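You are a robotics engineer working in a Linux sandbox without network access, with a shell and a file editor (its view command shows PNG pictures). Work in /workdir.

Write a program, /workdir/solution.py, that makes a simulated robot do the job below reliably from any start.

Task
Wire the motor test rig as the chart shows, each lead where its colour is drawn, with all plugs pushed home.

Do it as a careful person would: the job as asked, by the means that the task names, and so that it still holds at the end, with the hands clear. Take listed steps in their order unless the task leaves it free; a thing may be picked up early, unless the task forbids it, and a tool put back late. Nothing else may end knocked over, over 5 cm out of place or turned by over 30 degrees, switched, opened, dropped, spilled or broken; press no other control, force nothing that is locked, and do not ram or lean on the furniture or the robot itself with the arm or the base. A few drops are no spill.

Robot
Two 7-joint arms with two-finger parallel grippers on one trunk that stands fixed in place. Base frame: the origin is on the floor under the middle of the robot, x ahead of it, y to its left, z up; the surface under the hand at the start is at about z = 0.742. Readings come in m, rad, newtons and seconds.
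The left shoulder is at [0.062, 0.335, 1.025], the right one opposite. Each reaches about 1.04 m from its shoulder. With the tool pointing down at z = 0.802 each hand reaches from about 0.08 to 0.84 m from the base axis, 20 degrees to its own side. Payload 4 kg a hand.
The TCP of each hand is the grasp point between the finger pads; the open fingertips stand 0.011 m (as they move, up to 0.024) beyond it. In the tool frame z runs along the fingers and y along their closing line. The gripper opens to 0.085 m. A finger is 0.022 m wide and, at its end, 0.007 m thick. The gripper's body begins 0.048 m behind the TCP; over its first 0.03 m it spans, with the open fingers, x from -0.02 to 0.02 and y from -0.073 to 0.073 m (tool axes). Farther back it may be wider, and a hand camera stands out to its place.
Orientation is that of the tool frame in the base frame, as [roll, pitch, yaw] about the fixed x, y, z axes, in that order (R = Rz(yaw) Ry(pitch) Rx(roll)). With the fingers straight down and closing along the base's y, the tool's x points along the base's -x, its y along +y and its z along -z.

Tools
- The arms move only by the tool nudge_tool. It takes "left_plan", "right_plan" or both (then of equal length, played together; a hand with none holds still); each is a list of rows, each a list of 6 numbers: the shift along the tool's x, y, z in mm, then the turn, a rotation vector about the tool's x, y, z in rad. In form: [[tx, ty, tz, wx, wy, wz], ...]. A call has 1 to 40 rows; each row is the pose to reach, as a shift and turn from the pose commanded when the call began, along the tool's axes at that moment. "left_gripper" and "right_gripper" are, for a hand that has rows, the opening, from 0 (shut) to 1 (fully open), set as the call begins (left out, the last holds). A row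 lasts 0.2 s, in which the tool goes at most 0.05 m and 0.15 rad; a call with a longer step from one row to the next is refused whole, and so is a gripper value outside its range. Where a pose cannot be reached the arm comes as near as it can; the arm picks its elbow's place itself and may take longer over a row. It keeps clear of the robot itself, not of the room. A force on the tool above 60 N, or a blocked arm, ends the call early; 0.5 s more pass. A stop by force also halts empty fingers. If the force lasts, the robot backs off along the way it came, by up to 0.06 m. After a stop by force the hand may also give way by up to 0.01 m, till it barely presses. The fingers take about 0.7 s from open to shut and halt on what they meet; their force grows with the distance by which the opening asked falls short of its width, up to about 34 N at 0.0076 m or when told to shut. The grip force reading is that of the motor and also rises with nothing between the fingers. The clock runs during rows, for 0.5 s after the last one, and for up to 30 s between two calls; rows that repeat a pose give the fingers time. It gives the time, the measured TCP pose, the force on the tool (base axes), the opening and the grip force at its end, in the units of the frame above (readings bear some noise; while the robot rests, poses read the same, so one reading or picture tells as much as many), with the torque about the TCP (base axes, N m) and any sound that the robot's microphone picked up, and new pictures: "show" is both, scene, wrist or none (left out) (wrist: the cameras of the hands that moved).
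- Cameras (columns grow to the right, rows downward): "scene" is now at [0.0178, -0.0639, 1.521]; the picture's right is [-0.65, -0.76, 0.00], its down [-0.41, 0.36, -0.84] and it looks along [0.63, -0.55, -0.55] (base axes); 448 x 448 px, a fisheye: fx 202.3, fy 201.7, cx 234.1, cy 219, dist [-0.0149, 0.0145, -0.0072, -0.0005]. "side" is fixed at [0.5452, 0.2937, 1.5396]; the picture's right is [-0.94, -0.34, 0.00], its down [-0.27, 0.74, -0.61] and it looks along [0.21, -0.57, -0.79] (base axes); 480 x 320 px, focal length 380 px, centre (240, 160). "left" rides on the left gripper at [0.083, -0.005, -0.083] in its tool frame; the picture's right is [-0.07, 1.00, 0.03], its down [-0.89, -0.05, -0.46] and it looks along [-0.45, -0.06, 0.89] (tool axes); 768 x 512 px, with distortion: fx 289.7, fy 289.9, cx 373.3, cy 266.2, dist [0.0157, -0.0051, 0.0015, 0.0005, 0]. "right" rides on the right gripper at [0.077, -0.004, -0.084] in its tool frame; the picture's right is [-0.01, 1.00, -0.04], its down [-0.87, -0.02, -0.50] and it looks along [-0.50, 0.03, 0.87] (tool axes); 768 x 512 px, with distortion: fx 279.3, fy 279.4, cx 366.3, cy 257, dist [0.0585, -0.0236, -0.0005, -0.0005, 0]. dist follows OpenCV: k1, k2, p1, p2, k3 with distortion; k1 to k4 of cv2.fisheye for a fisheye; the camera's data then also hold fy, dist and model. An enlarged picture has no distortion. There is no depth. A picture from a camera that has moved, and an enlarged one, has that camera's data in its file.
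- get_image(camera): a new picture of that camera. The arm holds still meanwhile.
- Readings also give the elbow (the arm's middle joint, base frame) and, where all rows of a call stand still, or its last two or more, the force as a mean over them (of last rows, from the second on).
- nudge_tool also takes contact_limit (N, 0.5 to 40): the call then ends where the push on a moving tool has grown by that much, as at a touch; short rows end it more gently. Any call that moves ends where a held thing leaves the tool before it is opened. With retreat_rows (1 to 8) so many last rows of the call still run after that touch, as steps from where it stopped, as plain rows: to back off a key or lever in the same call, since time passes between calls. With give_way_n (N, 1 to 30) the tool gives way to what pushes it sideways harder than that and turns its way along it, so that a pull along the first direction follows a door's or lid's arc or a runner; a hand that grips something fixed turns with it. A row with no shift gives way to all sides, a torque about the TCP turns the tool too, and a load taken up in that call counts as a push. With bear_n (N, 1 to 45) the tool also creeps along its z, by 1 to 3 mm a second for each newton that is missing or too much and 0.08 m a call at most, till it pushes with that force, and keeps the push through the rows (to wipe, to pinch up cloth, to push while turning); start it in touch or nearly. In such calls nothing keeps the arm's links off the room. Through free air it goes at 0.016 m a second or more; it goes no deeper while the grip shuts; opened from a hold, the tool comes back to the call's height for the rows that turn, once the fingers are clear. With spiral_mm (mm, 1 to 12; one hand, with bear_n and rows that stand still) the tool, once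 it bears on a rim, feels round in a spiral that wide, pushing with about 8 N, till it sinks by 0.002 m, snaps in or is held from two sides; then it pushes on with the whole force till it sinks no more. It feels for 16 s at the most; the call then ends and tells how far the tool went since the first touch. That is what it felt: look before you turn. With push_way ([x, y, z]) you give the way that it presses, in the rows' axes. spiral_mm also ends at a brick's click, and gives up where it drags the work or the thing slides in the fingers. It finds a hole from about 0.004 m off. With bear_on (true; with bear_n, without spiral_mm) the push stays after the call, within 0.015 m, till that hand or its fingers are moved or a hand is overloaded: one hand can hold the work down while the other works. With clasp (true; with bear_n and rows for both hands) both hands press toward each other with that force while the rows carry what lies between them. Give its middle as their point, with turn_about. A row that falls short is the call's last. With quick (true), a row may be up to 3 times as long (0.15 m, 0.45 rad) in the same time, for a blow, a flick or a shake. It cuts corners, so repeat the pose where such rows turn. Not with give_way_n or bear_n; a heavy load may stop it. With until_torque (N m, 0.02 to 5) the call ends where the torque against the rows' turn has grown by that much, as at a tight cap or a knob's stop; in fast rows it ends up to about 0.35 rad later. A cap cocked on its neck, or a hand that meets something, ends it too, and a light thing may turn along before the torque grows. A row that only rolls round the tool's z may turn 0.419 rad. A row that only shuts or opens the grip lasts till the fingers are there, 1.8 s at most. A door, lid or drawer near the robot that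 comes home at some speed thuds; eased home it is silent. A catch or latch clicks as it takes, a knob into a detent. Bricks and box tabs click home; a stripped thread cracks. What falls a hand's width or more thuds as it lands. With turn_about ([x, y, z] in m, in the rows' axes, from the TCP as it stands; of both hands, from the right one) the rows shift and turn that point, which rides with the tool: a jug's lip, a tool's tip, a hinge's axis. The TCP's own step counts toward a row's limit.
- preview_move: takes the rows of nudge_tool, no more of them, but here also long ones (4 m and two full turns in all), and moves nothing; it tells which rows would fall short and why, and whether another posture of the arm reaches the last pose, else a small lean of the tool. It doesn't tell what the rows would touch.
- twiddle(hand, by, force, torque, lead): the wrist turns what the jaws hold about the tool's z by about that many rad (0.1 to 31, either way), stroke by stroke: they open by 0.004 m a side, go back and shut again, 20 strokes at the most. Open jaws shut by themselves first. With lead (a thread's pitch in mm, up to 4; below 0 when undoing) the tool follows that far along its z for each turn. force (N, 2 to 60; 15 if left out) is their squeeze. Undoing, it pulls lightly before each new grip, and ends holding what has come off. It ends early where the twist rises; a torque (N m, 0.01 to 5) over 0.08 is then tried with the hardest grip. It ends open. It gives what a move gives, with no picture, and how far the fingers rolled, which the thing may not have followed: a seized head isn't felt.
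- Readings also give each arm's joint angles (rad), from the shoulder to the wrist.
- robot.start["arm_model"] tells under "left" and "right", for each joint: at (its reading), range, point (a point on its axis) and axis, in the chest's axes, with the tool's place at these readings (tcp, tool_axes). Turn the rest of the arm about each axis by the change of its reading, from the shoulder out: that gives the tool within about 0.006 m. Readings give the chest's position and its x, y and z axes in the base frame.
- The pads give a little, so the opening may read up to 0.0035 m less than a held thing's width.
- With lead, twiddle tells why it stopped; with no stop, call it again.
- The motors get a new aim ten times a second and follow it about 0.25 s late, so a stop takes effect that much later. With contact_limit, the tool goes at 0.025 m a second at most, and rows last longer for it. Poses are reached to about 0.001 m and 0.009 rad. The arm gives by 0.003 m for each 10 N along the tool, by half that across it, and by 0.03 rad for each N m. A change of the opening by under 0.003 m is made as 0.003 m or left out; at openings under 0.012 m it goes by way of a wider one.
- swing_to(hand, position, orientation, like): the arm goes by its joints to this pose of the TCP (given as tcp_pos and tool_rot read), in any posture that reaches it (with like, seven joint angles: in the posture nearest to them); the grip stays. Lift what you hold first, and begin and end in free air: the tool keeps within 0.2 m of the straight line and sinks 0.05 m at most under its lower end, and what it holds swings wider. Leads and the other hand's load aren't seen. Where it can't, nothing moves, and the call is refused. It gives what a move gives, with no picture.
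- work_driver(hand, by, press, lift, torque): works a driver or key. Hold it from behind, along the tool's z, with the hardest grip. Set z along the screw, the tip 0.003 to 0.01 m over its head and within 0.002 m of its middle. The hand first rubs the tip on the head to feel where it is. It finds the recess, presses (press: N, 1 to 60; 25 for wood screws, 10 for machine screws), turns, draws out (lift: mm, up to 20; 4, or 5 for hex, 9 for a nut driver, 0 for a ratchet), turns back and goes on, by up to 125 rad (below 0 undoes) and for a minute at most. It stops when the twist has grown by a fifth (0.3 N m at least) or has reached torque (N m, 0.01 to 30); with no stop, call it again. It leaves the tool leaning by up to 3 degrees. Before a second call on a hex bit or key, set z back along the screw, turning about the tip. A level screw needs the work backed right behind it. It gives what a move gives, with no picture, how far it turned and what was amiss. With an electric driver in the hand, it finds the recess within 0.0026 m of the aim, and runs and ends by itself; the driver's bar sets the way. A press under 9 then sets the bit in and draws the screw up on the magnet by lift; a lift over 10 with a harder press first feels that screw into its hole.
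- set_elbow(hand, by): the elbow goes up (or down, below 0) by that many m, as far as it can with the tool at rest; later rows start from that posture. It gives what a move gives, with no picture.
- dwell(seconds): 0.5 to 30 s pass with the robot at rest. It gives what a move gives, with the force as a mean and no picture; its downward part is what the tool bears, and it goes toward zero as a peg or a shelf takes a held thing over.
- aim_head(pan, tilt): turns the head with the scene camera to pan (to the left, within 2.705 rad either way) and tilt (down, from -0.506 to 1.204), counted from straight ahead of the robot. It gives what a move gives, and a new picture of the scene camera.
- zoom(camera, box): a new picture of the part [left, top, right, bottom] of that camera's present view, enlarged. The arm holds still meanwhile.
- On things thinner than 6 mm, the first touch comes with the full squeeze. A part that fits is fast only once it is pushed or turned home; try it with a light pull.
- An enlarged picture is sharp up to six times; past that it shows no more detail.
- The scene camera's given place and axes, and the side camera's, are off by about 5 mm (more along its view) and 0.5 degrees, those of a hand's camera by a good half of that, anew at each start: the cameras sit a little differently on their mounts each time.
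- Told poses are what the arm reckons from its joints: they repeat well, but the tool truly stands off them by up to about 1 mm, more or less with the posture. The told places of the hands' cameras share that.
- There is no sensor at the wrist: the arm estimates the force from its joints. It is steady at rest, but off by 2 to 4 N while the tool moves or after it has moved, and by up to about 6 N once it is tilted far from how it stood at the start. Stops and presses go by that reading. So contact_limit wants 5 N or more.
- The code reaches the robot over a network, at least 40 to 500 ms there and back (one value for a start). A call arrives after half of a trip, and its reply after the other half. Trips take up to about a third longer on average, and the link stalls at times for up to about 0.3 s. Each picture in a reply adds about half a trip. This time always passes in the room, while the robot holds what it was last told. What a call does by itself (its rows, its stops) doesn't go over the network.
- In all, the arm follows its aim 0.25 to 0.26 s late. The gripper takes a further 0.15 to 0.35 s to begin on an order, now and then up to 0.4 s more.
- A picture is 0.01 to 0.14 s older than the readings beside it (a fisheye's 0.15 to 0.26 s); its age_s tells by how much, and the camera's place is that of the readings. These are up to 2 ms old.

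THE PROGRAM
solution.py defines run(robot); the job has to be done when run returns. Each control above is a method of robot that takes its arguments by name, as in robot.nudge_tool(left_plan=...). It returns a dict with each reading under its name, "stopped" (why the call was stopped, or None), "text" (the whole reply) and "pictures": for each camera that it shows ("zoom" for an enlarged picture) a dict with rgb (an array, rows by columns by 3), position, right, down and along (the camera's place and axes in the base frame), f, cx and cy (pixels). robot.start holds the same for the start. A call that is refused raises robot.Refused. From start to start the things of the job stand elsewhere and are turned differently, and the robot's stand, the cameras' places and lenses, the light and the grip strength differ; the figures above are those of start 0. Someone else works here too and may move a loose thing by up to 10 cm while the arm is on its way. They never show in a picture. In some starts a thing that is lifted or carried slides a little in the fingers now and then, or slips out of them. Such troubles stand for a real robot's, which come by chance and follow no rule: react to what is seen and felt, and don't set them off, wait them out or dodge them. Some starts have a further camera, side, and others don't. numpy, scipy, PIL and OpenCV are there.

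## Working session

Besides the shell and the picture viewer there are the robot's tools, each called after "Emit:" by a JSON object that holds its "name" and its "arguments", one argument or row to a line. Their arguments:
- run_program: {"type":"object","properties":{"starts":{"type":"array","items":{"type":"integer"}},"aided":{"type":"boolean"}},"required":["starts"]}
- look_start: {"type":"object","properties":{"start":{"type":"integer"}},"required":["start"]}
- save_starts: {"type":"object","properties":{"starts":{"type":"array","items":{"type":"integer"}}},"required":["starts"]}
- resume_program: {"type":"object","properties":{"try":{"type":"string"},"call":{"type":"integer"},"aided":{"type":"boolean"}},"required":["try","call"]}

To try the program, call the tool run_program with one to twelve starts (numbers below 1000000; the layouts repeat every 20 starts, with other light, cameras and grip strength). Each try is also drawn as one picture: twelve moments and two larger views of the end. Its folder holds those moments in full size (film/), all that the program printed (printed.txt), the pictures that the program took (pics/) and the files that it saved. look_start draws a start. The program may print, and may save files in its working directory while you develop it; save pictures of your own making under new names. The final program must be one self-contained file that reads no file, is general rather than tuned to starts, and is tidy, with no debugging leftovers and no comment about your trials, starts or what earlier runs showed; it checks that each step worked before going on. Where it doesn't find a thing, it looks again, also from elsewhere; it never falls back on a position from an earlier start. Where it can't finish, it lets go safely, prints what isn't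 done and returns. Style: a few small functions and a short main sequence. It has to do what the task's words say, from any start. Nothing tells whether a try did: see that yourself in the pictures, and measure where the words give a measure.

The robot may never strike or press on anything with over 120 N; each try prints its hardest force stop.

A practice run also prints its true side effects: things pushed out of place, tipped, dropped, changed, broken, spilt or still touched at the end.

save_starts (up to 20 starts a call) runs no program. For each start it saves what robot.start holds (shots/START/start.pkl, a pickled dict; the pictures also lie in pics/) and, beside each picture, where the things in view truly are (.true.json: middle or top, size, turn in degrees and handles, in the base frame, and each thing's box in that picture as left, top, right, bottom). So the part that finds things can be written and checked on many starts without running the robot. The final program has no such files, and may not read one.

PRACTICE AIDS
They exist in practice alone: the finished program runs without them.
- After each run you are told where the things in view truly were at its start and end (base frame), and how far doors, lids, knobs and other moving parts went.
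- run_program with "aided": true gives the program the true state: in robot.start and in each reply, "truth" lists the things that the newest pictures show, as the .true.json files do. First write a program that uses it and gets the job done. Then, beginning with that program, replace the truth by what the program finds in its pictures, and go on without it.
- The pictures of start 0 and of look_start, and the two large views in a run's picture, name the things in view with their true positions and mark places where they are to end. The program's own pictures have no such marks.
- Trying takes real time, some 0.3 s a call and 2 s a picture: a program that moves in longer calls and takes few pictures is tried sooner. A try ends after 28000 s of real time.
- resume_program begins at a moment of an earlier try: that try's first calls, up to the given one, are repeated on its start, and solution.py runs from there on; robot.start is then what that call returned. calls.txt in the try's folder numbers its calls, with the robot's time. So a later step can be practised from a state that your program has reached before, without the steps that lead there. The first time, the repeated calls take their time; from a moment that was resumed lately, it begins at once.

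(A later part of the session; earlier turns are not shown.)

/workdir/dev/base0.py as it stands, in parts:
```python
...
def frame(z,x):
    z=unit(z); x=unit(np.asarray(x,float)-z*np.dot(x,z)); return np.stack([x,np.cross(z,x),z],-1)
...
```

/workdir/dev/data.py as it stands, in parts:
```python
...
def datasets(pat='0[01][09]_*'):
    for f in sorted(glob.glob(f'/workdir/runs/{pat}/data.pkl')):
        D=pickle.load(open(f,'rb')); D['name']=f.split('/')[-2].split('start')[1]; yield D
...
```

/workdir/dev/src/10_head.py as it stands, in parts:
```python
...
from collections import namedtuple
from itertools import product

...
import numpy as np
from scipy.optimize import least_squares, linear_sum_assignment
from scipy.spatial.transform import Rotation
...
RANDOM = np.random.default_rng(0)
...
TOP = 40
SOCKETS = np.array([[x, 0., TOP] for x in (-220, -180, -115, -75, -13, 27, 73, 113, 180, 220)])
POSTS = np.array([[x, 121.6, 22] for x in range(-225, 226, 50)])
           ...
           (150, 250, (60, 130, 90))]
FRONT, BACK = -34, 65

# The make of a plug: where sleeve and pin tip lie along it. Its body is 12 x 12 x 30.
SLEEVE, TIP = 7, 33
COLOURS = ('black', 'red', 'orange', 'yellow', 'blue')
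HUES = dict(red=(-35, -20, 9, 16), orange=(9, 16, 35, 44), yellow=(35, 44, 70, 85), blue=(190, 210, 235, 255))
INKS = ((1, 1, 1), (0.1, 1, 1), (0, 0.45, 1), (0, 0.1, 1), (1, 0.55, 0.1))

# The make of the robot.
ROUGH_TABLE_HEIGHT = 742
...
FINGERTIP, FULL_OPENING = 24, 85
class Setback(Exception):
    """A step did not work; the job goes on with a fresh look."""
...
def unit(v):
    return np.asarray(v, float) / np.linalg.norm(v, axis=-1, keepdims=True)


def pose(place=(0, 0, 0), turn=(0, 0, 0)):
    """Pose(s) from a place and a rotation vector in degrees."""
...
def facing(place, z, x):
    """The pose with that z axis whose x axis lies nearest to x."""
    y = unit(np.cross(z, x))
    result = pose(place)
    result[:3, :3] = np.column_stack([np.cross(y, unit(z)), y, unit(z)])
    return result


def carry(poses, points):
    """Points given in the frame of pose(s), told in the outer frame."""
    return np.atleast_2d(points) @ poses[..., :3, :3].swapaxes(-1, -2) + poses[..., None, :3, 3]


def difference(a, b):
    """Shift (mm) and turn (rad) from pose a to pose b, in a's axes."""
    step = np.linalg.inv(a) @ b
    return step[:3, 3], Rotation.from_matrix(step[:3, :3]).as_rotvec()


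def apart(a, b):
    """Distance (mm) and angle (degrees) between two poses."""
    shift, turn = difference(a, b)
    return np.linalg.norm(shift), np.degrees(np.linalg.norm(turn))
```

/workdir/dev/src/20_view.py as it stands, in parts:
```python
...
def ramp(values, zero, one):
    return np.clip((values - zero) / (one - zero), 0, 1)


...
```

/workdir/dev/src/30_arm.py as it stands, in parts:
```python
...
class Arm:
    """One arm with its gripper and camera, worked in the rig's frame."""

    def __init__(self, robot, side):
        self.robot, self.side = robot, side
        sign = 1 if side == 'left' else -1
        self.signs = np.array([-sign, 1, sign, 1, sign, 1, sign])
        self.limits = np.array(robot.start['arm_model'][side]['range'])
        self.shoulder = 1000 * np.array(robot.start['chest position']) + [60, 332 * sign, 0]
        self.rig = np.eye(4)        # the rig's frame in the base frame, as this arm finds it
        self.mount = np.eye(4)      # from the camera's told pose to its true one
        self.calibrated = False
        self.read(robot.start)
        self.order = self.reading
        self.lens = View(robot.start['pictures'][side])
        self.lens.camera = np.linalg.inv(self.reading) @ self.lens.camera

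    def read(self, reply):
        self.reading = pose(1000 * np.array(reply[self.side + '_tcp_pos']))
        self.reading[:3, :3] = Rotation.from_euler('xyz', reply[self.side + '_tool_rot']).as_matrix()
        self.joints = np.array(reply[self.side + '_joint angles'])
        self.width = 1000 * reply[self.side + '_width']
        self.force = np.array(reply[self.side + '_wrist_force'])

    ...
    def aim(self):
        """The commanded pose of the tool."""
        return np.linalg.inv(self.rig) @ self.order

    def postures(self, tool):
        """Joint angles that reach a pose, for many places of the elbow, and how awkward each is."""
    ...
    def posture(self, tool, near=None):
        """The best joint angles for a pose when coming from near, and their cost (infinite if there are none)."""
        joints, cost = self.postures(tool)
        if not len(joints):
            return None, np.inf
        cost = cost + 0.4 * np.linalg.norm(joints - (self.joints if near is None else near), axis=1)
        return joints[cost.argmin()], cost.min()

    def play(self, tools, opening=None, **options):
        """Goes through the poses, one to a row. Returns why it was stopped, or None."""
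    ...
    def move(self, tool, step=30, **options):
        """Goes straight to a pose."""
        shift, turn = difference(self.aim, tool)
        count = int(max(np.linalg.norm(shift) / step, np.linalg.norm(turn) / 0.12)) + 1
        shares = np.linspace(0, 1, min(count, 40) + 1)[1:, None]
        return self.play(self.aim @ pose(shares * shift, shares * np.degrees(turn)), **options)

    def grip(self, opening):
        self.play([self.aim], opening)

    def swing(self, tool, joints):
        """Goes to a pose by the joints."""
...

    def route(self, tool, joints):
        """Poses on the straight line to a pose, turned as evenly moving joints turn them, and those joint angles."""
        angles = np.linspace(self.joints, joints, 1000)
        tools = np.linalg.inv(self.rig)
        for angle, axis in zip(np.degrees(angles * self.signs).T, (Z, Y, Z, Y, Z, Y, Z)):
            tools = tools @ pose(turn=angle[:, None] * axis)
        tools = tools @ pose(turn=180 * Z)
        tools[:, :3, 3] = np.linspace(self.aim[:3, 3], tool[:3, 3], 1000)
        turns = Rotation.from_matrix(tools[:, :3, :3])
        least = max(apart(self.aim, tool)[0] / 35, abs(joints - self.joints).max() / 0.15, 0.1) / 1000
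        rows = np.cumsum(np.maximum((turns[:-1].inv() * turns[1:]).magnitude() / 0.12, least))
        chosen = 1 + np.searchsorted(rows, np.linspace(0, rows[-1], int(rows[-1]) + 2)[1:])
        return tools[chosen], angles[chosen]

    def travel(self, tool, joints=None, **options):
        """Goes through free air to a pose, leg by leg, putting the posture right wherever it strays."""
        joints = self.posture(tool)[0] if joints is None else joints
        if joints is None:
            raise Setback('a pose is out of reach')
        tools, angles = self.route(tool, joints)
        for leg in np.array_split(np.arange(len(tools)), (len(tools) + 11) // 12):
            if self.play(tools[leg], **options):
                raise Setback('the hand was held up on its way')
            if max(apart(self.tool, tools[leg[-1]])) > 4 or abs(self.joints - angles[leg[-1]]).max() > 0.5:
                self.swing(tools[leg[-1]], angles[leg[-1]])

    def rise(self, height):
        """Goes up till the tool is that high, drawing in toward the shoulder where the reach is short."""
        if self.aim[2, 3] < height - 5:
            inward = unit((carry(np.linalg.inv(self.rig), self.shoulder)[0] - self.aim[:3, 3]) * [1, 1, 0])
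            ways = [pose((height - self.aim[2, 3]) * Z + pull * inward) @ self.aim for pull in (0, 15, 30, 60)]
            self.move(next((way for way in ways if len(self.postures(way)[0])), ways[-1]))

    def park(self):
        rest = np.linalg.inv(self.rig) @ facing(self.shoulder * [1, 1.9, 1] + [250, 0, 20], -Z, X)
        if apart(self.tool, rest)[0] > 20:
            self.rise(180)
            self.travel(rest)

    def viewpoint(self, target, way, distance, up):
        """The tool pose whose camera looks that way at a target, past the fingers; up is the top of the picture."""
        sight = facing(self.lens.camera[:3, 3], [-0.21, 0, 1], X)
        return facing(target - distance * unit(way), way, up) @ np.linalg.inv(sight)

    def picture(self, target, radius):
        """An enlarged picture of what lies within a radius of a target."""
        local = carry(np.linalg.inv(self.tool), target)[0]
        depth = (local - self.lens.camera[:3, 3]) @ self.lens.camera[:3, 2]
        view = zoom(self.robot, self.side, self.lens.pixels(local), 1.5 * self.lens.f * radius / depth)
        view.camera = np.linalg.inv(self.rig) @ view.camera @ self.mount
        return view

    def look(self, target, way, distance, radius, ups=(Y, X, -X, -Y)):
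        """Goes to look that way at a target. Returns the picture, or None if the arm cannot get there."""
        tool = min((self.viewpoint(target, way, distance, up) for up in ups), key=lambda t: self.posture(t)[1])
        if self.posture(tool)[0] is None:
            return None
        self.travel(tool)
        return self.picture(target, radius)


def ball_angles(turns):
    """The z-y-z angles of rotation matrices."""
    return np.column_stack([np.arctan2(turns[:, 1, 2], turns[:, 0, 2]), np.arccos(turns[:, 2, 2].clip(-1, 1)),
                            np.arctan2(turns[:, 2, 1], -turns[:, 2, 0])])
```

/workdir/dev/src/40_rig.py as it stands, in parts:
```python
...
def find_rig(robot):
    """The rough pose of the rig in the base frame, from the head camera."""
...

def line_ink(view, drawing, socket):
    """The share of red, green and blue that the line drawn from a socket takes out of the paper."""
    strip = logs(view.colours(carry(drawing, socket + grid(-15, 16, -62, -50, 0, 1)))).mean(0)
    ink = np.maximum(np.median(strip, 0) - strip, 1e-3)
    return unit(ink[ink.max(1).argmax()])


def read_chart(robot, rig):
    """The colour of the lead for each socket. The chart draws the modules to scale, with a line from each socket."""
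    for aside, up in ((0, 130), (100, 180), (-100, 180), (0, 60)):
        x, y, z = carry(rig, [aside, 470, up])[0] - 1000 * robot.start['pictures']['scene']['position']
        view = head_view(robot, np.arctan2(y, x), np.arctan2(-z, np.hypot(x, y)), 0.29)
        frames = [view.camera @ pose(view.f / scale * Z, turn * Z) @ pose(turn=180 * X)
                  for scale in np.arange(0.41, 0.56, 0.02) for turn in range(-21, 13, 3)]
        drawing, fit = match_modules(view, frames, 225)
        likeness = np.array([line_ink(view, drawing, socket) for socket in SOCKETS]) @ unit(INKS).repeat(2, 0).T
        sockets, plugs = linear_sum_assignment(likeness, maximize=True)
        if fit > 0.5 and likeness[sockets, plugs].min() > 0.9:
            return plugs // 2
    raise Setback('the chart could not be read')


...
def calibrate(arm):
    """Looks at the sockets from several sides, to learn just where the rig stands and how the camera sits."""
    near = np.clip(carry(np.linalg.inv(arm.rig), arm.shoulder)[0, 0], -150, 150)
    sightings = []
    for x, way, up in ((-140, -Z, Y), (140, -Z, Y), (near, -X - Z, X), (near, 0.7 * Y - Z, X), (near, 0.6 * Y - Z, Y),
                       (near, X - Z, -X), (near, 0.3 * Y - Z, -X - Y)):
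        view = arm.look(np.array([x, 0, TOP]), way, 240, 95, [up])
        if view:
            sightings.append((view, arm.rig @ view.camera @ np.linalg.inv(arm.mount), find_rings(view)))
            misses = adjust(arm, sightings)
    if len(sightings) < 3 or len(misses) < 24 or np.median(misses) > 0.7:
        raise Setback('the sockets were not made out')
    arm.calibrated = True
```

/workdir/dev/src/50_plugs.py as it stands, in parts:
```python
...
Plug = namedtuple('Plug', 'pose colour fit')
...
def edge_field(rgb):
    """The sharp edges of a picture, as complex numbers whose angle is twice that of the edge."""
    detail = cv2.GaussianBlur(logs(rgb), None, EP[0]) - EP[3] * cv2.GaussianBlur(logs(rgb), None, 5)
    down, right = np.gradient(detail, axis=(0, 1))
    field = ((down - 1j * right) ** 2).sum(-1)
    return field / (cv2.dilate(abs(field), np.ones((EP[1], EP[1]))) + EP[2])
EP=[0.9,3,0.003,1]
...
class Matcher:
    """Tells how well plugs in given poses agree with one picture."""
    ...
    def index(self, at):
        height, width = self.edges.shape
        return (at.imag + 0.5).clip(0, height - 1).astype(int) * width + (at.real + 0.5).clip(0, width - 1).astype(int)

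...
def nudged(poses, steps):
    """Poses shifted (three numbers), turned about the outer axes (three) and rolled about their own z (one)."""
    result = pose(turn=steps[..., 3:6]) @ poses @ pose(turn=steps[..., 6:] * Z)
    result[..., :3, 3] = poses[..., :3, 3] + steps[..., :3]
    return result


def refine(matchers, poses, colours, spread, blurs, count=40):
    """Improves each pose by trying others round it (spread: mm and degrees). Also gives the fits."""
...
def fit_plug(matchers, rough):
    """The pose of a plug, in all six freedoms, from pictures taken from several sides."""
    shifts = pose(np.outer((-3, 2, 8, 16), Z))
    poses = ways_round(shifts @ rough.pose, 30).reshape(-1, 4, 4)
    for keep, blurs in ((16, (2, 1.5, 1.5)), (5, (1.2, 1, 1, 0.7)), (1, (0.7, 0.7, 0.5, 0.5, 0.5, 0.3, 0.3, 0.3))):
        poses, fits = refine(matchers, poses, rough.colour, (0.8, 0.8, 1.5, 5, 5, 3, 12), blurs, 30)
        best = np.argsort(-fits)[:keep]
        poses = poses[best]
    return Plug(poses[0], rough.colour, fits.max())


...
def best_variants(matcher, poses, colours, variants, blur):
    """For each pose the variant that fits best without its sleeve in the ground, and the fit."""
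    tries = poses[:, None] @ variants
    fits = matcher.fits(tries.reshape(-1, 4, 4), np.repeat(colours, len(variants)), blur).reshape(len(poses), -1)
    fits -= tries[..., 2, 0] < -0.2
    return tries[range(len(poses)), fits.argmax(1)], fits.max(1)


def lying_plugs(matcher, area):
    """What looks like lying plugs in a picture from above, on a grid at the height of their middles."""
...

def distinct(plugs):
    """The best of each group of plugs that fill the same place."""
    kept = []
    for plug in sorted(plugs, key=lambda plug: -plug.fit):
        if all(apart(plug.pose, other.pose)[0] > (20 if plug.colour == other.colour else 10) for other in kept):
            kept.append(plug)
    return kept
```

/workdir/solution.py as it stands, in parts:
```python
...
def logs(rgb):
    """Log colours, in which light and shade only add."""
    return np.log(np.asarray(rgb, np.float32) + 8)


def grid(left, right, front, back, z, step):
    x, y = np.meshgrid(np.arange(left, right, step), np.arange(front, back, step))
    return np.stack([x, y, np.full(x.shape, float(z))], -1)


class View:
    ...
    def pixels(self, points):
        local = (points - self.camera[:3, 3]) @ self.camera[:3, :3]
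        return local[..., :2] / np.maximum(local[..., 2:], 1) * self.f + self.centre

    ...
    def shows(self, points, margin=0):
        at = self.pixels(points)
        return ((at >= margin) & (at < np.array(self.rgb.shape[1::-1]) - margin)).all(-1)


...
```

```bash
cd /workdir/dev && python3 - <<'E'
import re
p='/workdir/dev/src/40_rig.py'; s=open(p).read()
a=s.index("def line_ink("); b=s.index("def read_chart(")
s=s[:a]+'''def line_inks(view, drawing):
    """The shares of red, green and blue that the line drawn from each socket takes out of the paper."""
    strip = logs(view.colours(carry(drawing, grid(-280, 281, -62, -50, TOP, 1)))).mean(0)
    ink = np.maximum(median_filter(strip, (31, 1)) - strip, 1e-3)
    combs = [np.int_(280 + shift + scale * SOCKETS[:, :1] + np.arange(-4, 5))
             for shift in range(-16, 17, 2) for scale in np.arange(0.92, 1.1, 0.01)]
    comb = max(combs, key=lambda comb: np.sqrt(ink[comb].max((1, 2))).sum())
    return unit([line[line.max(1).argmax()] for line in ink[comb]])


'''+s[b:]
a=s.index("        likeness = np.array("); b=s.index("    raise Setback('the chart")
s=s[:a]+'''        likeness = line_inks(view, drawing) @ unit(INKS).T
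        if fit > 0.5 and likeness.max(1).min() > 0.95 and (np.bincount(likeness.argmax(1)) == 2).all():
            return likeness.argmax(1)
'''+s[b:]
s=s.replace("np.arange(0.41, 0.56, 0.02)","np.arange(0.39, 0.54, 0.02)")
s=s.replace("""    arm.calibrated = True
""","""    mat = arm.look(np.array([near, 210, 0]), 0.3 * Y - Z, 280, 110)
    arm.grey = np.median(mat.colours(grid(near - 150, near + 150, 140, 280, 0, 5)), (0, 1))
""").replace("view = arm.look(np.array([x, 0, TOP]), way, 240, 95, [up])\n        if view:\n","with suppress(Setback):\n            view = arm.look(np.array([x, 0, TOP]), way, 240, 95, up)\n")
open(p,'w').write(s)

p='/workdir/dev/src/10_head.py'; s=open(p).read()
s=s.replace("from scipy.optimize import least_squares, linear_sum_assignment","from scipy.ndimage import median_filter\nfrom scipy.optimize import least_squares").replace("from itertools","from contextlib import suppress\nfrom itertools")
s=s.replace("FRONT, BACK = -34, 65\n",'''FRONT, BACK = -34, 65
# What a hand keeps off, as left, right, front, back and top.
OBSTACLES = [(-250, 250, FRONT, BACK, TOP), (-243, 243, -47, 78, 3.5),                    # modules and their flanges
             (-105, -85, 36, 56, 54), (8, 92, 38, 58, 54), (172, 236, 37, 59, 66),        # fuse cap, heat sink, motor
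             (-240, 240, 112, 132, 3), *[(x - 8, x + 8, 114, 129, z) for x, _, z in POSTS],    # rack and its posts
             (-260, 260, 300, 999, 290),                                                  # the chart's ground
             (-999, -372, -100, 240, 145), (-999, -372, 240, 999, 290)]                   # the neighbour's bench
''')
open(p,'w').write(s)

p='/workdir/dev/src/30_arm.py'; s=open(p).read()
s=s.replace("def __init__(self, robot, side):\n        self.robot, self.side = robot, side","def __init__(self, robot, side, terrain):\n        self.robot, self.side, self.terrain = robot, side, terrain")
s=s.replace("        self.calibrated = False\n","        self.grey = None            # how the grey mat looks to the camera, once it is calibrated\n")
a=s.index("    def route("); b=s.index("    def travel(")
s=s[:a]+'''    def route(self, tool, joints):
        """Poses on the way to a pose, turned as evenly moving joints turn them, and those joint angles."""
        angles = np.linspace(self.joints, joints, 1000)
        tools = np.linalg.inv(self.rig)
        for angle, axis in zip(np.degrees(angles * self.signs).T, (Z, Y, Z, Y, Z, Y, Z)):
            tools = tools @ pose(turn=angle[:, None] * axis)
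        tools = tools @ pose(turn=180 * Z)
        tools[:, :3, 3] = np.linspace(self.aim[:3, 3], tool[:3, 3], 1000)
        tools = self.terrain.detour(tools)
        turns = Rotation.from_matrix(tools[:, :3, :3])
        shifts = np.linalg.norm(np.diff(tools[:, :3, 3], axis=0), axis=1)
        least = max(abs(joints - self.joints).max() / 0.15, 0.1) / 1000
        rows = np.cumsum(np.maximum((turns[:-1].inv() * turns[1:]).magnitude() / 0.12, shifts / 35).clip(least))
        chosen = 1 + np.searchsorted(rows, np.linspace(0, rows[-1], int(rows[-1]) + 2)[1:])
        return tools[chosen], angles[chosen]

'''+s[b:]
a=s.index("    def look("); b=s.index("def ball_angles(")
s=s[:a]+'''    def look(self, target, way, distance, radius, up=Y):
        """Goes to take a picture of a target, looking that way or, where that can't be done, from nearer the robot."""
        for lean in (0, 0.1, 0.2, 0.35, 0.5, 0.75, 1.1):
            tool = self.viewpoint(target, way - lean * self.inward(target), distance, up)
            if len(self.postures(tool)[0]) and self.terrain.room(tool) > 15:
                self.travel(tool)
                return self.picture(target, radius)
        raise Setback('a place cannot be looked at')


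'''+s[b:]
s=s.replace('''    def rise(''','''    def inward(self, place):
        """The level direction from a place to the shoulder."""
        return unit((carry(np.linalg.inv(self.rig), self.shoulder)[0] - place) * [1, 1, 0])

    def rise(''').replace("inward = unit((carry(np.linalg.inv(self.rig), self.shoulder)[0] - self.aim[:3, 3]) * [1, 1, 0])","inward = self.inward(self.aim[:3, 3])")
s=s.replace("def rise(self, height):","def rise(self, height, **options):").replace("            self.move(next((way for way in ways if len(self.postures(way)[0])), ways[-1]))","            if self.move(next((way for way in ways if len(self.postures(way)[0])), ways[-1]), **options):\n                raise Setback('the hand was held back as it rose')")
s=s.replace("self.rig = np.eye(4)        #","self.rig = pose([550, 0, ROUGH_TABLE_HEIGHT], -90 * Z)   #")
open(p,'w').write(s)

p='/workdir/dev/src/50_plugs.py'; s=open(p).read()
s=re.sub(r"STROKE_WEIGHTS = .*\n","""STROKE_WEIGHTS = np.float32([
    [(1.3, 0.8, 0.2, -0.7), (2, 2.5, -1.6, -1.2), (2.2, 2.7, -1, 0.2), (1.4, -1.1, 0.8, -0.6), (-0.3, 0, -0.3, -1)],   # black
    [(1.4, 1, -0.1, -0.6), (1.5, 1.6, -2.4, -1), (2.1, 2.1, -2, 0), (1.4, -0.7, 0.2, -0.3), (-0.4, 0.3, 0, -1)]])    # others
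""",s)
s=s.replace("EP[0]) - EP[3] * ","0.9) - ").replace("(EP[1], EP[1])","(3, 3)").replace("EP[2]","0.003"); s=re.sub(r"EP=.*\n","",s)
s=s.replace("""    shifts = pose(np.outer((-3, 2, 8, 16), Z))
""","""    shifts = pose(np.outer((-2, 3, 9, 17), Z))
""")
s=s.replace("def distinct(",'''def racked_plugs(matcher):
    """What looks like plugs that stand in the rack."""
    standing = [(facing(post + 15 * Z, -Z, Y), colour) for post in POSTS for colour in range(5)]
    poses, colours = map(np.array, zip(*standing))
    poses, fits = best_variants(matcher, poses, colours, pose(turn=np.outer(range(0, 360, 15), Z)), 1)
    poses, fits = refine([matcher], poses, colours, (1, 1, 1, 3, 3, 0, 6), (1.5, 1, 0.7, 0.5), 20)
    return [plug for plug in map(Plug, poses, colours, fits) if matcher.view.shows(plug.pose[:3, 3], 30)]


def resting_places(middle, half_width, half_depth):
    """A grid of 1 mm at the height of a lying plug's middle."""
    area = grid(middle[0] - half_width, middle[0] + half_width, middle[1] - half_depth, middle[1] + half_depth, 7, 1)
    area[(abs(area[..., 0]) < 250) & (area[..., 1] > FRONT) & (area[..., 1] < BACK), 2] += TOP
    return area


def distinct(''')
open(p,'w').write(s)
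E
cat > src/25_terrain.py <<'E'
# ---------------------------------------------------------------- room for the hand

def box_points(low, high, step):
    """Points on the faces of a box."""
    points = np.array(list(product(*[np.linspace(a, b, int(np.ceil((b - a) / step)) + 1) for a, b in zip(low, high)])))
    return points[((points == low) | (points == high)).any(1)]


def fingertip(opening):
    """How far the fingertips stand beyond the tool's origin."""
    return np.sqrt(57 ** 2 - (opening / 2 - 5.4) ** 2) - 33


def finger_points(opening):
    one = np.r_[box_points((-11, 0, -6), (11, 7, 0), 7), box_points((-11, 0, -38), (11, 13.5, -6), 11),
                box_points((-14, 10, -58), (14, 32, -46), 12)] + [0, opening / 2, fingertip(opening - 7)]
    return np.r_[one, one * [1, -1, 1]]


HAND_POINTS = np.concatenate([box_points(low, high, 22) for low, high in (
    ((-20, -68, -85), (20, 68, -45)), ((-38, -42, -150), (38, 42, -85)),          # links, palm
    ((50, -17, -114), (95, 17, -82)), ((20, -45, -190), (80, 45, -133)),          # camera, its bracket
    ((-44, -44, -360), (44, 44, -150)))])                                         # wrist
PLUG_POINTS = np.r_[box_points((-6, -6, -15), (6, 6, 15), 3), box_points((-2, -2, 17), (2, 2, TIP), 4),
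                    box_points((8, -3, SLEEVE - 3), (17, 3, SLEEVE + 3), 3)]


class Terrain:
    """Height maps of what stands on the bench, widened by several margins."""
    corner = np.array([-450, -130])

    def __init__(self):
        self.chart([])

    def chart(self, filled_sockets):
        boxes = OBSTACLES + [(x - 9, x + 9, -9, 18, TOP + 30) for x in SOCKETS[list(filled_sockets), 0]]
        heights = np.zeros((900, 500), np.float32)
        for *sides, top in sorted(boxes, key=lambda box: box[4]):
            left, right, front, back = np.int_(sides - self.corner.repeat(2)).clip(0)
            heights[left:right, front:back] = top
        self.maps = {margin: cv2.dilate(heights, cv2.getStructuringElement(cv2.MORPH_ELLIPSE, (2 * margin + 1,) * 2))
                     for margin in (1, 3, 5, 12)}

    def gaps(self, tools, points, margin):
        """How high the lowest of the points, which ride on each pose, is over the terrain."""
        points = carry(tools, points)
        cells = np.int_(points[..., :2] - self.corner).clip(0, [899, 499])
        return (points[..., 2] - self.maps[margin][cells[..., 0], cells[..., 1]]).min(-1)

    def room(self, tools):
        """The gap under the hand's body."""
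        return self.gaps(tools, HAND_POINTS, 12)

    def detour(self, tools):
        """A path bent up and toward the robot as far as the hand needs."""
        bulge = np.sin(np.linspace(0, np.pi, len(tools)))[:, None]
        needed = min(self.room(tools[[0, -1]]).min() - 3, 20)
        paths = [pose(bulge * [0, -ahead, up]) @ tools for ahead, up in ((0, 0), (20, 30), (50, 60), (100, 90))]
        return max(paths, key=lambda path: min(self.room(path[::25]).min(), needed))


E
cat > src/55_looking.py <<'E'
def survey(arm, again):
    """Everything on the bench that may be a plug, seen from above; when looking again, from somewhere else."""
    found = []
    for x, y in ((-240, 65), (-240, 235), (0, 235), (240, 235), (240, 65), (0, 65)):
        target = [x, y, 0] + again * RANDOM.uniform((-30, -50, 0), (30, 30, 0))
        way = again * RANDOM.uniform(-0.25, 0.25, 3) - Z - 0.12 * (y < 100) * Y
        with suppress(Setback):
            matcher = Matcher(arm.look(target, way, 300, 125), arm.grey, target)
            found += lying_plugs(matcher, resting_places(target, 160, 125)) + racked_plugs(matcher)
    return distinct(found)


def cord_points(matchers, middle):
    """Points near a place where all pictures show something thin in one of the leads' colours."""
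    space = np.concatenate([middle * [1, 1, 0] + grid(-50, 50, -50, 50, z, 2) for z in np.arange(3, middle[2] + 30, 3)])
    agreed = np.ones((5,) + space.shape[:2])
    for matcher in matchers:
        at = matcher.view.pixels(space).astype(np.float32)
        for colour, mask in enumerate(matcher.masks):
            thin = cv2.morphologyEx(mask, cv2.MORPH_TOPHAT, np.ones((int(7 * matcher.scale),) * 2))
            agreed[colour] = np.minimum(agreed[colour], cv2.remap(thin, at, None, cv2.INTER_LINEAR))
    return space[agreed.max(0) > 0.5]


def inspect(arm, rough):
    """Looks closely at a plug from three sides. Returns it, and points on the cords and plugs round it."""
    target = rough.pose[:3, 3]
    matchers = [Matcher(arm.look(target, way - Z, 250, 62), arm.grey, target)
                for way in (-0.35 * Y, 0.4 * X + 0.05 * Y, 0.05 * Y - 0.4 * X)]
    seen = distinct([plug for matcher in matchers for plug in lying_plugs(matcher, resting_places(target, 55, 50))])
    alike = [plug for plug in seen if plug.colour == rough.colour and plug.fit > 0.15][:2]
    plug = max((fit_plug(matchers, start) for start in distinct([rough] + alike)),
               key=lambda plug: plug.fit - apart(plug.pose, rough.pose)[0] / 150)
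    others = [carry(other.pose, PLUG_POINTS) for other in seen if other.fit > 0.35 and apart(other.pose, plug.pose)[0] > 11]
    cords = cord_points(matchers, plug.pose[:3, 3])
    own = (abs(carry(np.linalg.inv(plug.pose), cords)) < [8, 8, 17]).all(1)
    return plug, np.concatenate([cords[~own]] + others)


def free_spot(arm, near):
    """A clear spot on the mat behind the rack, close to a place."""
    target = np.array([np.clip(near[0], -170, 170), 205, 0])
    matcher = Matcher(arm.look(target, 0.1 * Y - Z, 280, 105), arm.grey, target)
    area = target + grid(-130, 130, -80, 90, 3, 2)
    taken = cv2.remap(matcher.masks.max(0), matcher.view.pixels(area).astype(np.float32), None, cv2.INTER_LINEAR)
    room = 2 * cv2.distanceTransform(np.pad(np.uint8(taken < 0.5), 1), cv2.DIST_L2, 5)[1:-1, 1:-1]
    worth = np.minimum(room, 45) - 0.06 * abs(area[..., 0] - near[0]) - 0.15 * abs(area[..., 1] - 185)
    return area.reshape(-1, 3)[(worth - 99 * (area[..., 1] < 165)).argmax()]


E
cat > src/60_plan.py <<'E'
# ---------------------------------------------------------------- planning

# tool: the pose to grip in; held: the plug's pose in the tool's frame; width: of what the fingers close on.
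Grasp = namedtuple('Grasp', 'cost tool held width')
# socket and seated (the plug's pose in it) are None where the plug has to be laid out afresh first.
Plan = namedtuple('Plan', 'cost grasp socket seated')
PLAY = 7        # how much wider than what they take the fingers open


def holds(plug_pose):
    """Where a plug can be taken (body both ways, end to end, sleeve, pin): point on it, closing line and width."""
    x, y, z = plug_pose[:3, :3].T
    choices = [(-9 * Z, x, 12), (-6 * Z, y, 12), (9 * Z, z, 48),
               (14 * X + SLEEVE * Z, np.cross(x, Z), 7), (27 * Z, np.cross(z, Z), 4)]
    return [(point, unit(line), width) for point, line, width in choices if np.hypot(*line[:2]) > 0.62]


def draw_grips(plug_pose, point, line, width, count=6000):
    """Random grips on a hold that close on nothing else of the plug: tool poses, poses in hand, share covered, tilt."""
    aside, depth, lean, tilt = RANDOM.uniform((-10, 2, -62, -22), (10, 15, 62, 22), (count, 4)).T
    tilt *= RANDOM.random(count) * (plug_pose[2, 2] > -0.8)
    hold = facing(carry(plug_pose, point)[0], np.cross(line, np.cross(line, Z)), np.cross(Z, line))
    grips = (pose(turn=np.outer(lean, Y)) @ pose(turn=np.outer(RANDOM.choice((0, 180), count), Z))
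             @ pose(np.outer(aside, X) + np.outer(depth - fingertip(width), Z)))
    held = np.linalg.inv(hold @ grips) @ plug_pose
    x, y, z = np.moveaxis(carry(held.astype(np.float32), PLUG_POINTS.astype(np.float32)), -1, 0)
    within = np.minimum(11 - abs(x), fingertip(width) - z)
    outmost = abs(y) - width / 2
    fouled = ((within > -2) & (outmost > 1.5)).any(1)
    face = abs(outmost[0]) < 1.5
    face &= np.linalg.norm(np.cross(PLUG_POINTS - point, line @ plug_pose[:3, :3]), axis=1) < (25 if width == 12 else 9)
    share = ramp(within[:, face], -1, 2).mean(1)
    keep = ~fouled & (share > 0.2)
    return (hold @ pose(turn=np.outer(tilt, X)) @ grips)[keep], held[keep], share[keep], tilt[keep]


def grasps(terrain, plug_pose, clutter):
    """The best grasps of a plug, one for each hold and lean of the hand, that keep off the rig and other leads."""
    found = {}
    sample = RANDOM.permutation(clutter)[:500]
    for number, (point, line, width) in enumerate(holds(plug_pose)):
        tools, held, share, tilt = draw_grips(plug_pose, point, line, width)
        fingers = finger_points(width + PLAY)
        clear = terrain.gaps(tools, fingers, 1) > 1
        tools, held, share, tilt = tools[clear], held[clear], share[clear], tilt[clear]
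        x, y, z = np.moveaxis(carry(np.linalg.inv(tools), sample.reshape(-1, 3)), -1, 0)
        caught = (abs(x) < 12) & (abs(abs(y) - width / 2 - 8) < 7) & (z < fingertip(width) + 1)
        cost = (4 - 4 * np.exp(-caught.sum(1) * max(len(clutter) / 500, 1) / 50) + 5 * np.maximum(0.45 - share, 0)
                + (tilt / 18) ** 2 + sum(0.6 * (terrain.gaps(tools, fingers, margin) < -3) for margin in (3, 5))
                + {12: 0, 48: 0.8, 7: 0.6, 4: 1}[width])
        for i in np.argsort(cost):
            kind = number, tuple(np.round(4 * held[i, 0, :3]))
            if kind not in found and terrain.room(tools[i]) > 5:
                found[kind] = Grasp(cost[i], tools[i], held[i], width)
    return list(found.values())


def reach_cost(arm, tool):
    """How awkward it is for an arm to come down to a pose; infinite if it can't."""
    return max(arm.postures(pose(height * Z) @ tool)[1].min(initial=np.inf) for height in (0, 45))


def insertions(arm, grasp, sockets):
    """The ways to put a plug that is held by its body straight into a socket, best with its cord to the back."""
    slant = np.degrees(np.arctan2(grasp.held[0, 2], grasp.held[2, 2]))      # of the pin, toward the camera's side
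    if grasp.width != 12 or not (-5 < slant < 68 or -100 < slant < -58):
        return
    for socket, turn in product(sockets, (0, -20, 20, -45, 45, -135, 135, 180)):
        seated = pose(SOCKETS[socket] + 15 * Z, turn * Z) @ facing(0 * Z, -Z, Y)
        tool = seated @ np.linalg.inv(grasp.held)
        if arm.terrain.gaps(tool, finger_points(12 + PLAY), 5) > 3 and arm.terrain.room(tool) > 8:
            cost = min(abs(slant - 35) / 30, 1.5) + abs(turn) / 55 + 0.4 * reach_cost(arm, tool)
            yield Plan(cost + apart(tool, grasp.tool)[0] / 200, grasp, socket, seated)


def best_plan(arm, candidates, sockets, detour):
    """The cheapest thing for an arm to do with a plug; laying it out afresh costs the detour."""
    plans = [Plan(np.inf, None, None, None)]
    for grasp in candidates:
        cost = grasp.cost + 0.4 * reach_cost(arm, grasp.tool)
        if cost < np.inf:
            plans.append(Plan(cost + detour + 1 + grasp.tool[2, 2], grasp, None, None))
            plans += [plan._replace(cost=cost + plan.cost) for plan in insertions(arm, grasp, sockets)]
    return min(plans, key=lambda plan: plan.cost)


E
cat > src/70_hands.py <<'E'
# ---------------------------------------------------------------- handling plugs

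CARRY_HEIGHT = 125
SNAG = 14       # the pull (N) at which a carried lead counts as caught


def pick(arm, grasp):
    """Takes a plug and lifts it. Returns the pose that it should have in the hand."""
    arm.grip(grasp.width + PLAY)
    arm.travel(arm.above(grasp.tool, max(CARRY_HEIGHT, grasp.tool[2, 3] + 45)))
    arm.move(pose(30 * Z) @ grasp.tool)
    if arm.move(grasp.tool, step=4, contact_limit=8) and apart(arm.tool, grasp.tool)[0] > 4:
        raise Setback('something is in the way of the fingers')
    miss = difference(arm.tool, grasp.tool)[0] * [1, 0, 1]
    arm.grip(0)
    if arm.width < 1.5:
        raise Setback('the fingers closed on nothing')
    arm.move(pose(22 * Z) @ arm.aim, step=6)
    return pose(miss) @ grasp.held


def see_in_hand(arm, held, colour):
    """The plug as the hand's camera sees it between the fingers, with its pose in the tool's frame."""
    middle = carry(arm.tool @ held, 9 * Z)[0]
    view = arm.picture(middle, 40)
    view.camera = np.linalg.inv(arm.tool) @ view.camera
    matcher = Matcher(view, arm.grey, carry(held, 9 * Z)[0])
    starts = nudged(np.tile(held, (16, 1, 1)), RANDOM.normal(size=(16, 7)) * np.outer(range(16), (0.3, 0, 0.3, 0, 0.7, 0, 0)))
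    poses, fits = refine([matcher], starts, colour, (1.5, 0.3, 1.5, 0, 4, 0, 0), (1.5, 1, 1, 0.7, 0.5, 0.3, 0.3, 0.2), 30)
    best = np.argmax([fit - 0.004 * np.hypot(*apart(held, found)) for found, fit in zip(poses, fits)])
    return Plug(poses[best], colour, fits[best])


def let_go(arm):
    arm.grip(min(arm.width + PLAY + 2, FULL_OPENING))
    arm.move(pose(20 * Z) @ arm.aim, step=7)
    arm.rise(CARRY_HEIGHT + 15)


def lay_down(arm, held, spot):
    """Lays the held plug on a spot, turned so that its pin points away from the robot. Returns its pose there."""
    plug = arm.tool @ held
    height = plug[2, 3] - np.r_[carry(plug, PLUG_POINTS), carry(arm.tool, finger_points(arm.width))][:, 2].min()
    choices = []
    for turn in range(-180, 180, 20):
        laid = pose(spot * [1, 1, 0] + (height + 2) * Z, turn * Z) @ pose(-plug[:3, 3]) @ plug
        tool = laid @ np.linalg.inv(held)
        cost = abs(turn) / 90 + 3 * max(0.3 - laid[1, 2], 0) + 0.4 * reach_cost(arm, tool)
        choices.append((cost + 99 * (arm.terrain.room(tool) < 8), tool))
    cost, tool = min(choices, key=lambda choice: choice[0])
    if cost > 99:
        raise Setback('there is no way to lay the plug down')
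    arm.travel(arm.above(tool, 75), contact_limit=SNAG)
    arm.move(tool, step=5, contact_limit=8)
    laid = arm.tool @ held
    let_go(arm)
    return laid


def insert(arm, plug, seated):
    """Feels the held plug into a socket, pushes it in and lets go."""
    arm.travel(pose(45 * Z) @ seated @ np.linalg.inv(plug.pose), contact_limit=SNAG)
    for aside in (0, 4, -4):
        plug = see_in_hand(arm, plug.pose, plug.colour)
        tool = pose(aside * np.cross(arm.tool[:3, 1], Z)) @ seated @ np.linalg.inv(plug.pose)
        arm.move(pose(21 * Z) @ tool, step=5, contact_limit=8)
        arm.play([arm.aim] * 3, bear_n=30, spiral_mm=4, push_way=(-arm.aim[2, :3]).tolist())
        if arm.tool[2, 3] - tool[2, 3] < 9:
            return let_go(arm)
        arm.move(pose(40 * Z) @ tool, step=8)
    raise Setback('the pin did not find the socket')


def press(arm, socket):
    """Presses on the plug in a socket with the shut fingers. Returns how far it stands proud, or None if there is none."""
    top, inward = SOCKETS[socket] + 30 * Z, arm.inward(SOCKETS[socket])
    tools = [facing(top, -Z - lean * inward, -inward) @ pose(-fingertip(0) * Z) for lean in (0, 0.1, 0.2, 0.3, 0.45)]
    tool = next((tool for tool in tools if reach_cost(arm, tool) < np.inf), tools[-1])
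    arm.grip(0)
    arm.travel(pose(40 * Z) @ tool)
    arm.move(pose(16 * Z) @ tool)
    proud = None
    if arm.move(pose(-8 * Z) @ tool, step=3, contact_limit=8):
        arm.play([arm.aim] * 6, bear_n=45, push_way=(-arm.aim[2, :3]).tolist())
        proud = (top - carry(arm.tool, fingertip(0) * Z)[0]) @ arm.tool[:3, 2] - 5 * abs(arm.tool[:2, 2]).sum()
    arm.move(pose(40 * Z) @ tool)
    return proud


E
cat > src/80_job.py <<'E'
# ---------------------------------------------------------------- the job

class Job:
    """What is known of the work so far, and the arm that is at work."""

    def __init__(self, robot):
        self.robot, self.terrain = robot, Terrain()
        self.arms = [Arm(robot, side, self.terrain) for side in ('left', 'right')]
        self.arm = self.chart = None
        self.filled = set()         # sockets with their plug in
        self.failures = []          # places where no plug could be taken
        self.moves = np.zeros(5)    # how often plugs of each colour were laid out afresh

    def get_bearings(self):
        for arm in self.arms:
            arm.park()
        rig = find_rig(self.robot)
        self.chart = read_chart(self.robot, rig)
        for arm in self.arms:
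            arm.rig = rig

    def nearest_arm(self, place):
        return min(self.arms, key=lambda arm: np.linalg.norm(carry(arm.rig, place) - arm.shoulder) - 90 * (arm is self.arm))

    def use(self, arm):
        """Sets an arm to work, with the other one out of its way."""
        if self.arm not in (None, arm):
            self.arm.park()
        self.arm = arm
        if arm.grey is None:
            calibrate(arm)
        return arm

    def open_sockets(self, colour):
        return [socket for socket in range(10) if self.chart[socket] == colour and socket not in self.filled]

    def promise(self, plug):
        """The fit of a plug, less for each failure at its place."""
        spoilt = np.reshape(self.failures + [SOCKETS[socket] for socket in self.filled] * 3, (-1, 3))
        return plug.fit - 0.12 * (np.linalg.norm((spoilt - plug.pose[:3, 3])[:, :2], axis=1) < 18).sum()

    def loose_plugs(self, again):
        """The likeliest plugs for the open sockets, with those first that later leads would cover."""
        seen = sorted(survey(self.use(self.nearest_arm(100 * Y)), again), key=self.promise, reverse=True)
        chosen = []
        for colour in range(5):
            wanted = len(self.open_sockets(colour))
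            chosen += [plug for plug in seen if plug.colour == colour and plug.fit > 0.12][:wanted * (1 + again)]
        return sorted(chosen, key=lambda plug: -self.promise(plug) - 0.3 * (plug.pose[1, 3] < 135 and plug.fit > 0.35))

    def plan(self, rough):
        """Inspects a plug and plans what to do with it, changing arms if the other one does much better."""
        if self.arm.posture(self.arm.viewpoint(rough.pose[:3, 3], -Z - 0.4 * self.arm.inward(rough.pose[:3, 3]), 250, Y))[0] is None:
            self.use(self.nearest_arm(rough.pose[:3, 3]))
        for change in (2.5, np.inf):
            plug, clutter = inspect(self.arm, rough)
            if plug.fit < 0.25 or any(np.linalg.norm(plug.pose[:3, 3] - SOCKETS[i] - 15 * Z) < 12 for i in self.filled):
                raise Setback('no loose plug is there')
            candidates = grasps(self.terrain, plug.pose, clutter)
            plans = {arm: best_plan(arm, candidates, self.open_sockets(plug.colour), 3 + self.moves[plug.colour] / 2)
                     for arm in self.arms}
            arm = min(plans, key=lambda arm: plans[arm].cost + (0 if arm is self.arm else change))
            if arm is self.arm and plans[arm].grasp:
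                return plug, plans[arm]
            if change == np.inf or not plans[arm].grasp:
                raise Setback('the plug cannot be gripped where it lies')
            self.use(arm)
            rough = plug

    def handle(self, rough):
        """Puts a plug into its socket, or lays it out where it is easier to take and then returns it."""
        plug, plan = self.plan(rough)
        arm, sockets = self.arm, SOCKETS[self.chart == plug.colour]
        near = (sockets.sum(0) + plug.pose[:3, 3]) / 3
        spot = free_spot(arm, near) if plan.socket is None else np.array([np.clip(near[0], -230, 230), 190, 0])
        held = pick(arm, plan.grasp)
        try:
            arm.rise(CARRY_HEIGHT, contact_limit=SNAG)
            if plan.socket is not None and abs(arm.width - 11.5) < 2:
                seen = see_in_hand(arm, held, plug.colour)
                if seen.fit > 0.2:
                    insert(arm, seen, plan.seated)
                    return self.check(plan.socket)
        except Setback:
            if arm.width > 15 or arm.width < 1.5:
                raise
        self.moves[plug.colour] += 1
        return plug._replace(pose=lay_down(arm, held, spot))

    def check(self, socket):
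        """Presses a socket's plug home and notes whether it is."""
        proud = press(self.arm, socket)
        self.filled.discard(socket)
        if proud is not None and proud > -3:
            self.filled.add(socket)
        self.terrain.chart(self.filled)

    def recover(self):
        """Frees the hand after a setback, putting down gently what it holds."""
        arm = self.arm
        if arm.shut and arm.width > 1.5:
            drop = min(self.terrain.gaps(arm.tool, finger_points(arm.width + PLAY), 5), self.terrain.room(arm.tool))
            arm.move(pose(-max(drop - 6, 0) * Z) @ arm.aim, step=5, contact_limit=8)
        with suppress(Setback):
            let_go(arm)

    def wire(self, plugs):
        for plug in plugs:
            for _ in range(3):
                if plug is None or not self.open_sockets(plug.colour):
                    break
                try:
                    plug = self.handle(plug)
                except Setback:
                    self.failures.append(plug.pose[:3, 3])
                    self.recover()
                    break


def run(robot):
    job = Job(robot)
    job.get_bearings()
    for attempt in range(ROUNDS):
        job.wire(job.loose_plugs(again=attempt > 0))
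        if len(job.filled) == 10:
            break
    job.arm.park()
    print('filled', sorted(job.filled))
ROUNDS = 3
E
python3 - <<'E'
p='/workdir/dev/src/30_arm.py'; s=open(p).read()
a=s.index("    def rise("); b=s.index("    def park(")
s=s[:a]+'''    def above(self, tool, height):
        """The pose at a height over another, drawn in toward the shoulder where the reach is short."""
        ways = pose((height - tool[2, 3]) * Z + np.outer((0, 10, 20, 35, 60), self.inward(tool[:3, 3]))) @ tool
        return next((way for way in ways if len(self.postures(way)[0])), ways[-1])

    def rise(self, height, **options):
        if self.aim[2, 3] < height - 5 and self.move(self.above(self.aim, height), **options):
            raise Setback('the hand was held back as it rose')

'''+s[b:]
s=s.replace("""        self.play([self.aim], opening)
""","""        self.play([self.aim], opening)
        self.shut = opening == 0
""").replace("        self.read(robot.start)\n","        self.shut = False\n        self.read(robot.start)\n")
open(p,'w').write(s)
E
cat > dbg.py <<'E'


# ---- development wrapper
import pickle as _pk, time as _tm, traceback as _tb
np.set_printoptions(precision=1, suppress=True, linewidth=200)
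_L = open('log.txt', 'w'); _D = open('ev.pkl', 'wb'); _S = dict(t=0, n=0, views=[], text='', truth=None)
def _log(*a): print(f"[{_S['n']} {_S['t']:.0f}s]", *a, file=_L, flush=True)
def _pack(v): return dict(png=cv2.imencode('.jpg', v.rgb, [1, 96])[1], f=v.f, centre=v.centre, camera=v.camera)
def _ev(kind, **k): _pk.dump(dict(kind=kind, n=_S['n'], views=[_pack(v) for v in _S['views']], **k), _D); _D.flush()
def _wrap(owner, name, after=None, clear=False):
    old = owner[name] if isinstance(owner, dict) else getattr(owner, name)
    def new(*a, **k):
        if clear: _S['views'] = []
        r = old(*a, **k)
        after(r, *a, **k)
        return r
    owner.__setitem__(name, new) if isinstance(owner, dict) else setattr(owner, name, new)
def _p(p): return f"{COLOURS[p.colour]} {p.fit:.2f} at {p.pose[:3,3]} pin {p.pose[:3,2]} sl {p.pose[:3,0]}"
def _slant(h): return round(np.degrees(np.arctan2(h[0, 2], h[2, 2])), 1)
_G = globals()
_wrap(Arm, 'picture', lambda r, *a: _S['views'].append(r))
_wrap(Setback, '__init__', lambda r, s, m: _log('SETBACK', m, '<', ' '.join(f.name for f in _tb.extract_stack()[-9:-2] if f.name not in ('new',))))
_wrap(Arm, 'swing', lambda r, *a: _log('  swing'))
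def _play(r, arm, tools, *a, **k):
    if r or 'bear_n' in k or 'out of reach' in _S['text']:
        _log('  play', {x: k[x] for x in k if x != 'push_way'}, (r or '')[:110], 'OUT' * ('out of reach' in _S['text']), 'at', arm.tool[:3, 3], 'd', arm.tool[:3, 3] - tools[-1][:3, 3], 'F', arm.force @ arm.rig[:3, :3], 'w', round(arm.width, 1))
_wrap(Arm, 'play', _play)
_wrap(_G, 'read_chart', lambda r, *a: _log('chart', r))
_wrap(_G, 'calibrate', lambda r, arm: (_log('calibrated', arm.side, arm.rig[:3, 3], arm.grey), _S.update(views=[]), _ev('cal', side=arm.side, rig=arm.rig, mount=arm.mount, grey=arm.grey)))
_wrap(Job, 'loose_plugs', lambda r, job, **k: (_log('SURVEY', ' | '.join(f'{COLOURS[p.colour]} {p.fit:.2f} {p.pose[:3,3].round().astype(int)}' for p in r)), _ev('survey', plugs=[tuple(p) for p in r], grey=job.arm.grey)), True)
_wrap(_G, 'inspect', lambda r, arm, rough: (_log('INSPECT', arm.side, _p(r[0]), 'moved', round(apart(rough.pose, r[0].pose)[0])), _ev('inspect', plug=tuple(r[0]), rough=tuple(rough), clutter=np.float32(r[1]), grey=arm.grey)), True)
_wrap(Job, 'plan', lambda r, job, rough: (_log(f' plan {r[1].cost:.1f} grasp {r[1].grasp.cost:.1f} w{r[1].grasp.width} slant', _slant(r[1].grasp.held), 'z', r[1].grasp.tool[:3, 2], 'socket', r[1].socket, None if r[1].socket is None else r[1].seated[:2, 0]), _S.update(views=[]), _ev('plan', grasp=tuple(r[1].grasp), socket=r[1].socket)))
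_wrap(_G, 'pick', lambda r, arm, g: _log(' picked w', round(arm.width, 1), 'miss', (r - g.held)[:3, 3], 'F', arm.force))
_wrap(_G, 'see_in_hand', lambda r, arm, held, c: (_log(f' in hand {r.fit:.2f} d', (r.pose - held)[:3, 3], 'tip(plug axes)', ((carry(r.pose, TIP * Z) - carry(held, TIP * Z)) @ held[:3, :3])[0], 'slant', _slant(held), _slant(r.pose), 'w', round(arm.width, 1)), _ev('hand', plug=tuple(r), held=held, grey=arm.grey, tool=arm.tool)), True)
_wrap(_G, 'lay_down', lambda r, *a: _log(' laid', r[:3, 3], 'pin', r[:3, 2]))
_wrap(_G, 'press', lambda r, arm, s: _log(' PRESS', s, r if r is None else round(r, 1)))
class _R:
    def __init__(s, r): s._r = r
    def __getattr__(s, n):
        f = getattr(s._r, n)
        if n in ('start', 'Refused'): return f
        def call(**k):
            _S['n'] += 1
            r = f(**k); _S['t'] = r.get('time_s', _S['t']); _S['text'] = r.get('text', '')
            for l in _S['text'].split('\n'):
                if 'sound' in l.lower() or 'heard' in l.lower(): _log('  ', l[:100])
            return r
        return call
_run = run
def run(robot):
    t = _tm.time()
    try: _run(_R(robot))
    except Exception: _log(_tb.format_exc()); print(_tb.format_exc()[-600:])
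    _log('END real', round(_tm.time() - t), 'cpu', round(_tm.process_time())); print('sim', round(_S['t']), 'real', round(_tm.time() - t), 'cpu', round(_tm.process_time()))
E
cat > build.sh <<'E'
cd /workdir; cat dev/src/*.py $@ > solution.py; python3 -c "import solution"
E
sh build.sh dev/dbg.py
cat > t10.py <<'E'
from data import *
import time,types
GT=pickle.load(open('gt2.pkl','rb')); T=Terrain()
for D in datasets():
    robot=types.SimpleNamespace(start=pickle.load(open(f'/workdir/shots/{D["name"]}/start.pkl','rb')))
    A=[Arm(robot,s,T) for s in ('left','right')]
    for a in A: a.rig=D['rig']
    out=[];t=time.time()
    for P,c,f in GT[D['name']]:
        P=P.copy(); P[2,3]+=max(0,-carry(P,PLUG_POINTS)[:,2].min())
        G=grasps(T,P,np.zeros((0,3))); S=[i for i in range(10) if [0,1,1,2,0,2,3,4,3,4][i]==c]
        pl=[best_plan(a,G,S,3) for a in A]; k=int(pl[1].cost<pl[0].cost+(2.5 if D['name']!='4' else -2.5)); p=pl[k]
        out.append(f"{'LR'[k]}{p.cost:.1f}"+(f"NONE{P[:3,3].round()}" if p.grasp is None else f"w{p.grasp.width}" if p.socket is None else f"/{np.degrees(np.arctan2(p.grasp.held[0,2],p.grasp.held[2,2])):.0f}"))
    print(D['name'],round(time.time()-t,1),' '.join(out))
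E
python3 t10.py
```

```text
0 2.3 R2.6/37 R3.6w7 R3.6w7 R3.6w7 R4.4w7 R4.8w7 LinfNONE[-72.  87.   7.] R4.6w4 R3.7w7 R3.6w12
1 2.2 LinfNONE[252.  76.   8.] R2.4/49 R4.4w48 R4.2w7 R4.4w48 R3.7w7 LinfNONE[-94.  95.   7.] R4.0w48 LinfNONE[-288.  293.    6.] R3.9w48
10 3.0 R2.1/44 R0.8/31 R3.8w48 R4.9w12 LinfNONE[-13.  96.   8.] R3.4w12 R3.6w7 R3.6w7 R2.2/35 R3.7w7
14 2.8 R3.4w12 LinfNONE[202.  92.   8.] R3.4w12 R3.8w7 R3.7w12 R3.7w7 LinfNONE[-88.  91.   9.] R4.0w4 R2.1/45 R4.3w12
15 2.5 R2.7/-87 R3.4w12 R4.6w4 R5.0w48 R2.1/35 LinfNONE[ 18. 100.   9.] R2.1/37 R3.6w7 R4.6w7 R3.6w7
16 2.5 R3.7w7 R3.6w7 R3.6w7 R0.8/31 LinfNONE[59. 96.  7.] R4.4w48 R1.9/34 R3.8w48 R3.6w7 R4.0w48
2 2.4 R3.5w12 R3.9w48 LinfNONE[168.  81.  20.] R3.2w12 R3.7w7 R3.6w7 R2.4/36 R4.5w4 R2.3/34 R4.0w4
3 2.5 R3.3w12 R2.4/60 R3.6w7 R2.5/50 R3.9w48 LinfNONE[-118.   88.    8.] R4.2w48 R3.6w12 R3.7w12 R4.2w48
4 2.7 L4.3w4 LinfNONE[284.  71.   6.] L3.8w48 L3.6w12 L2.2/33 L3.1w12 LinfNONE[-71.  96.   8.] L2.1/31 L2.2/32 L3.6w12
5 2.3 R2.9/51 R3.7w7 R3.6w7 R3.9w48 R5.0w48 R3.4w12 R3.7w7 R3.6w7 R5.6w4 R3.8w48
8 2.3 R1.6/31 LinfNONE[236.  96.   7.] R3.8w48 LinfNONE[103.  88.   9.] R2.5/40 R4.0w4 LinfNONE[-82.  82.   9.] R1.9/35 R4.3w48
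```

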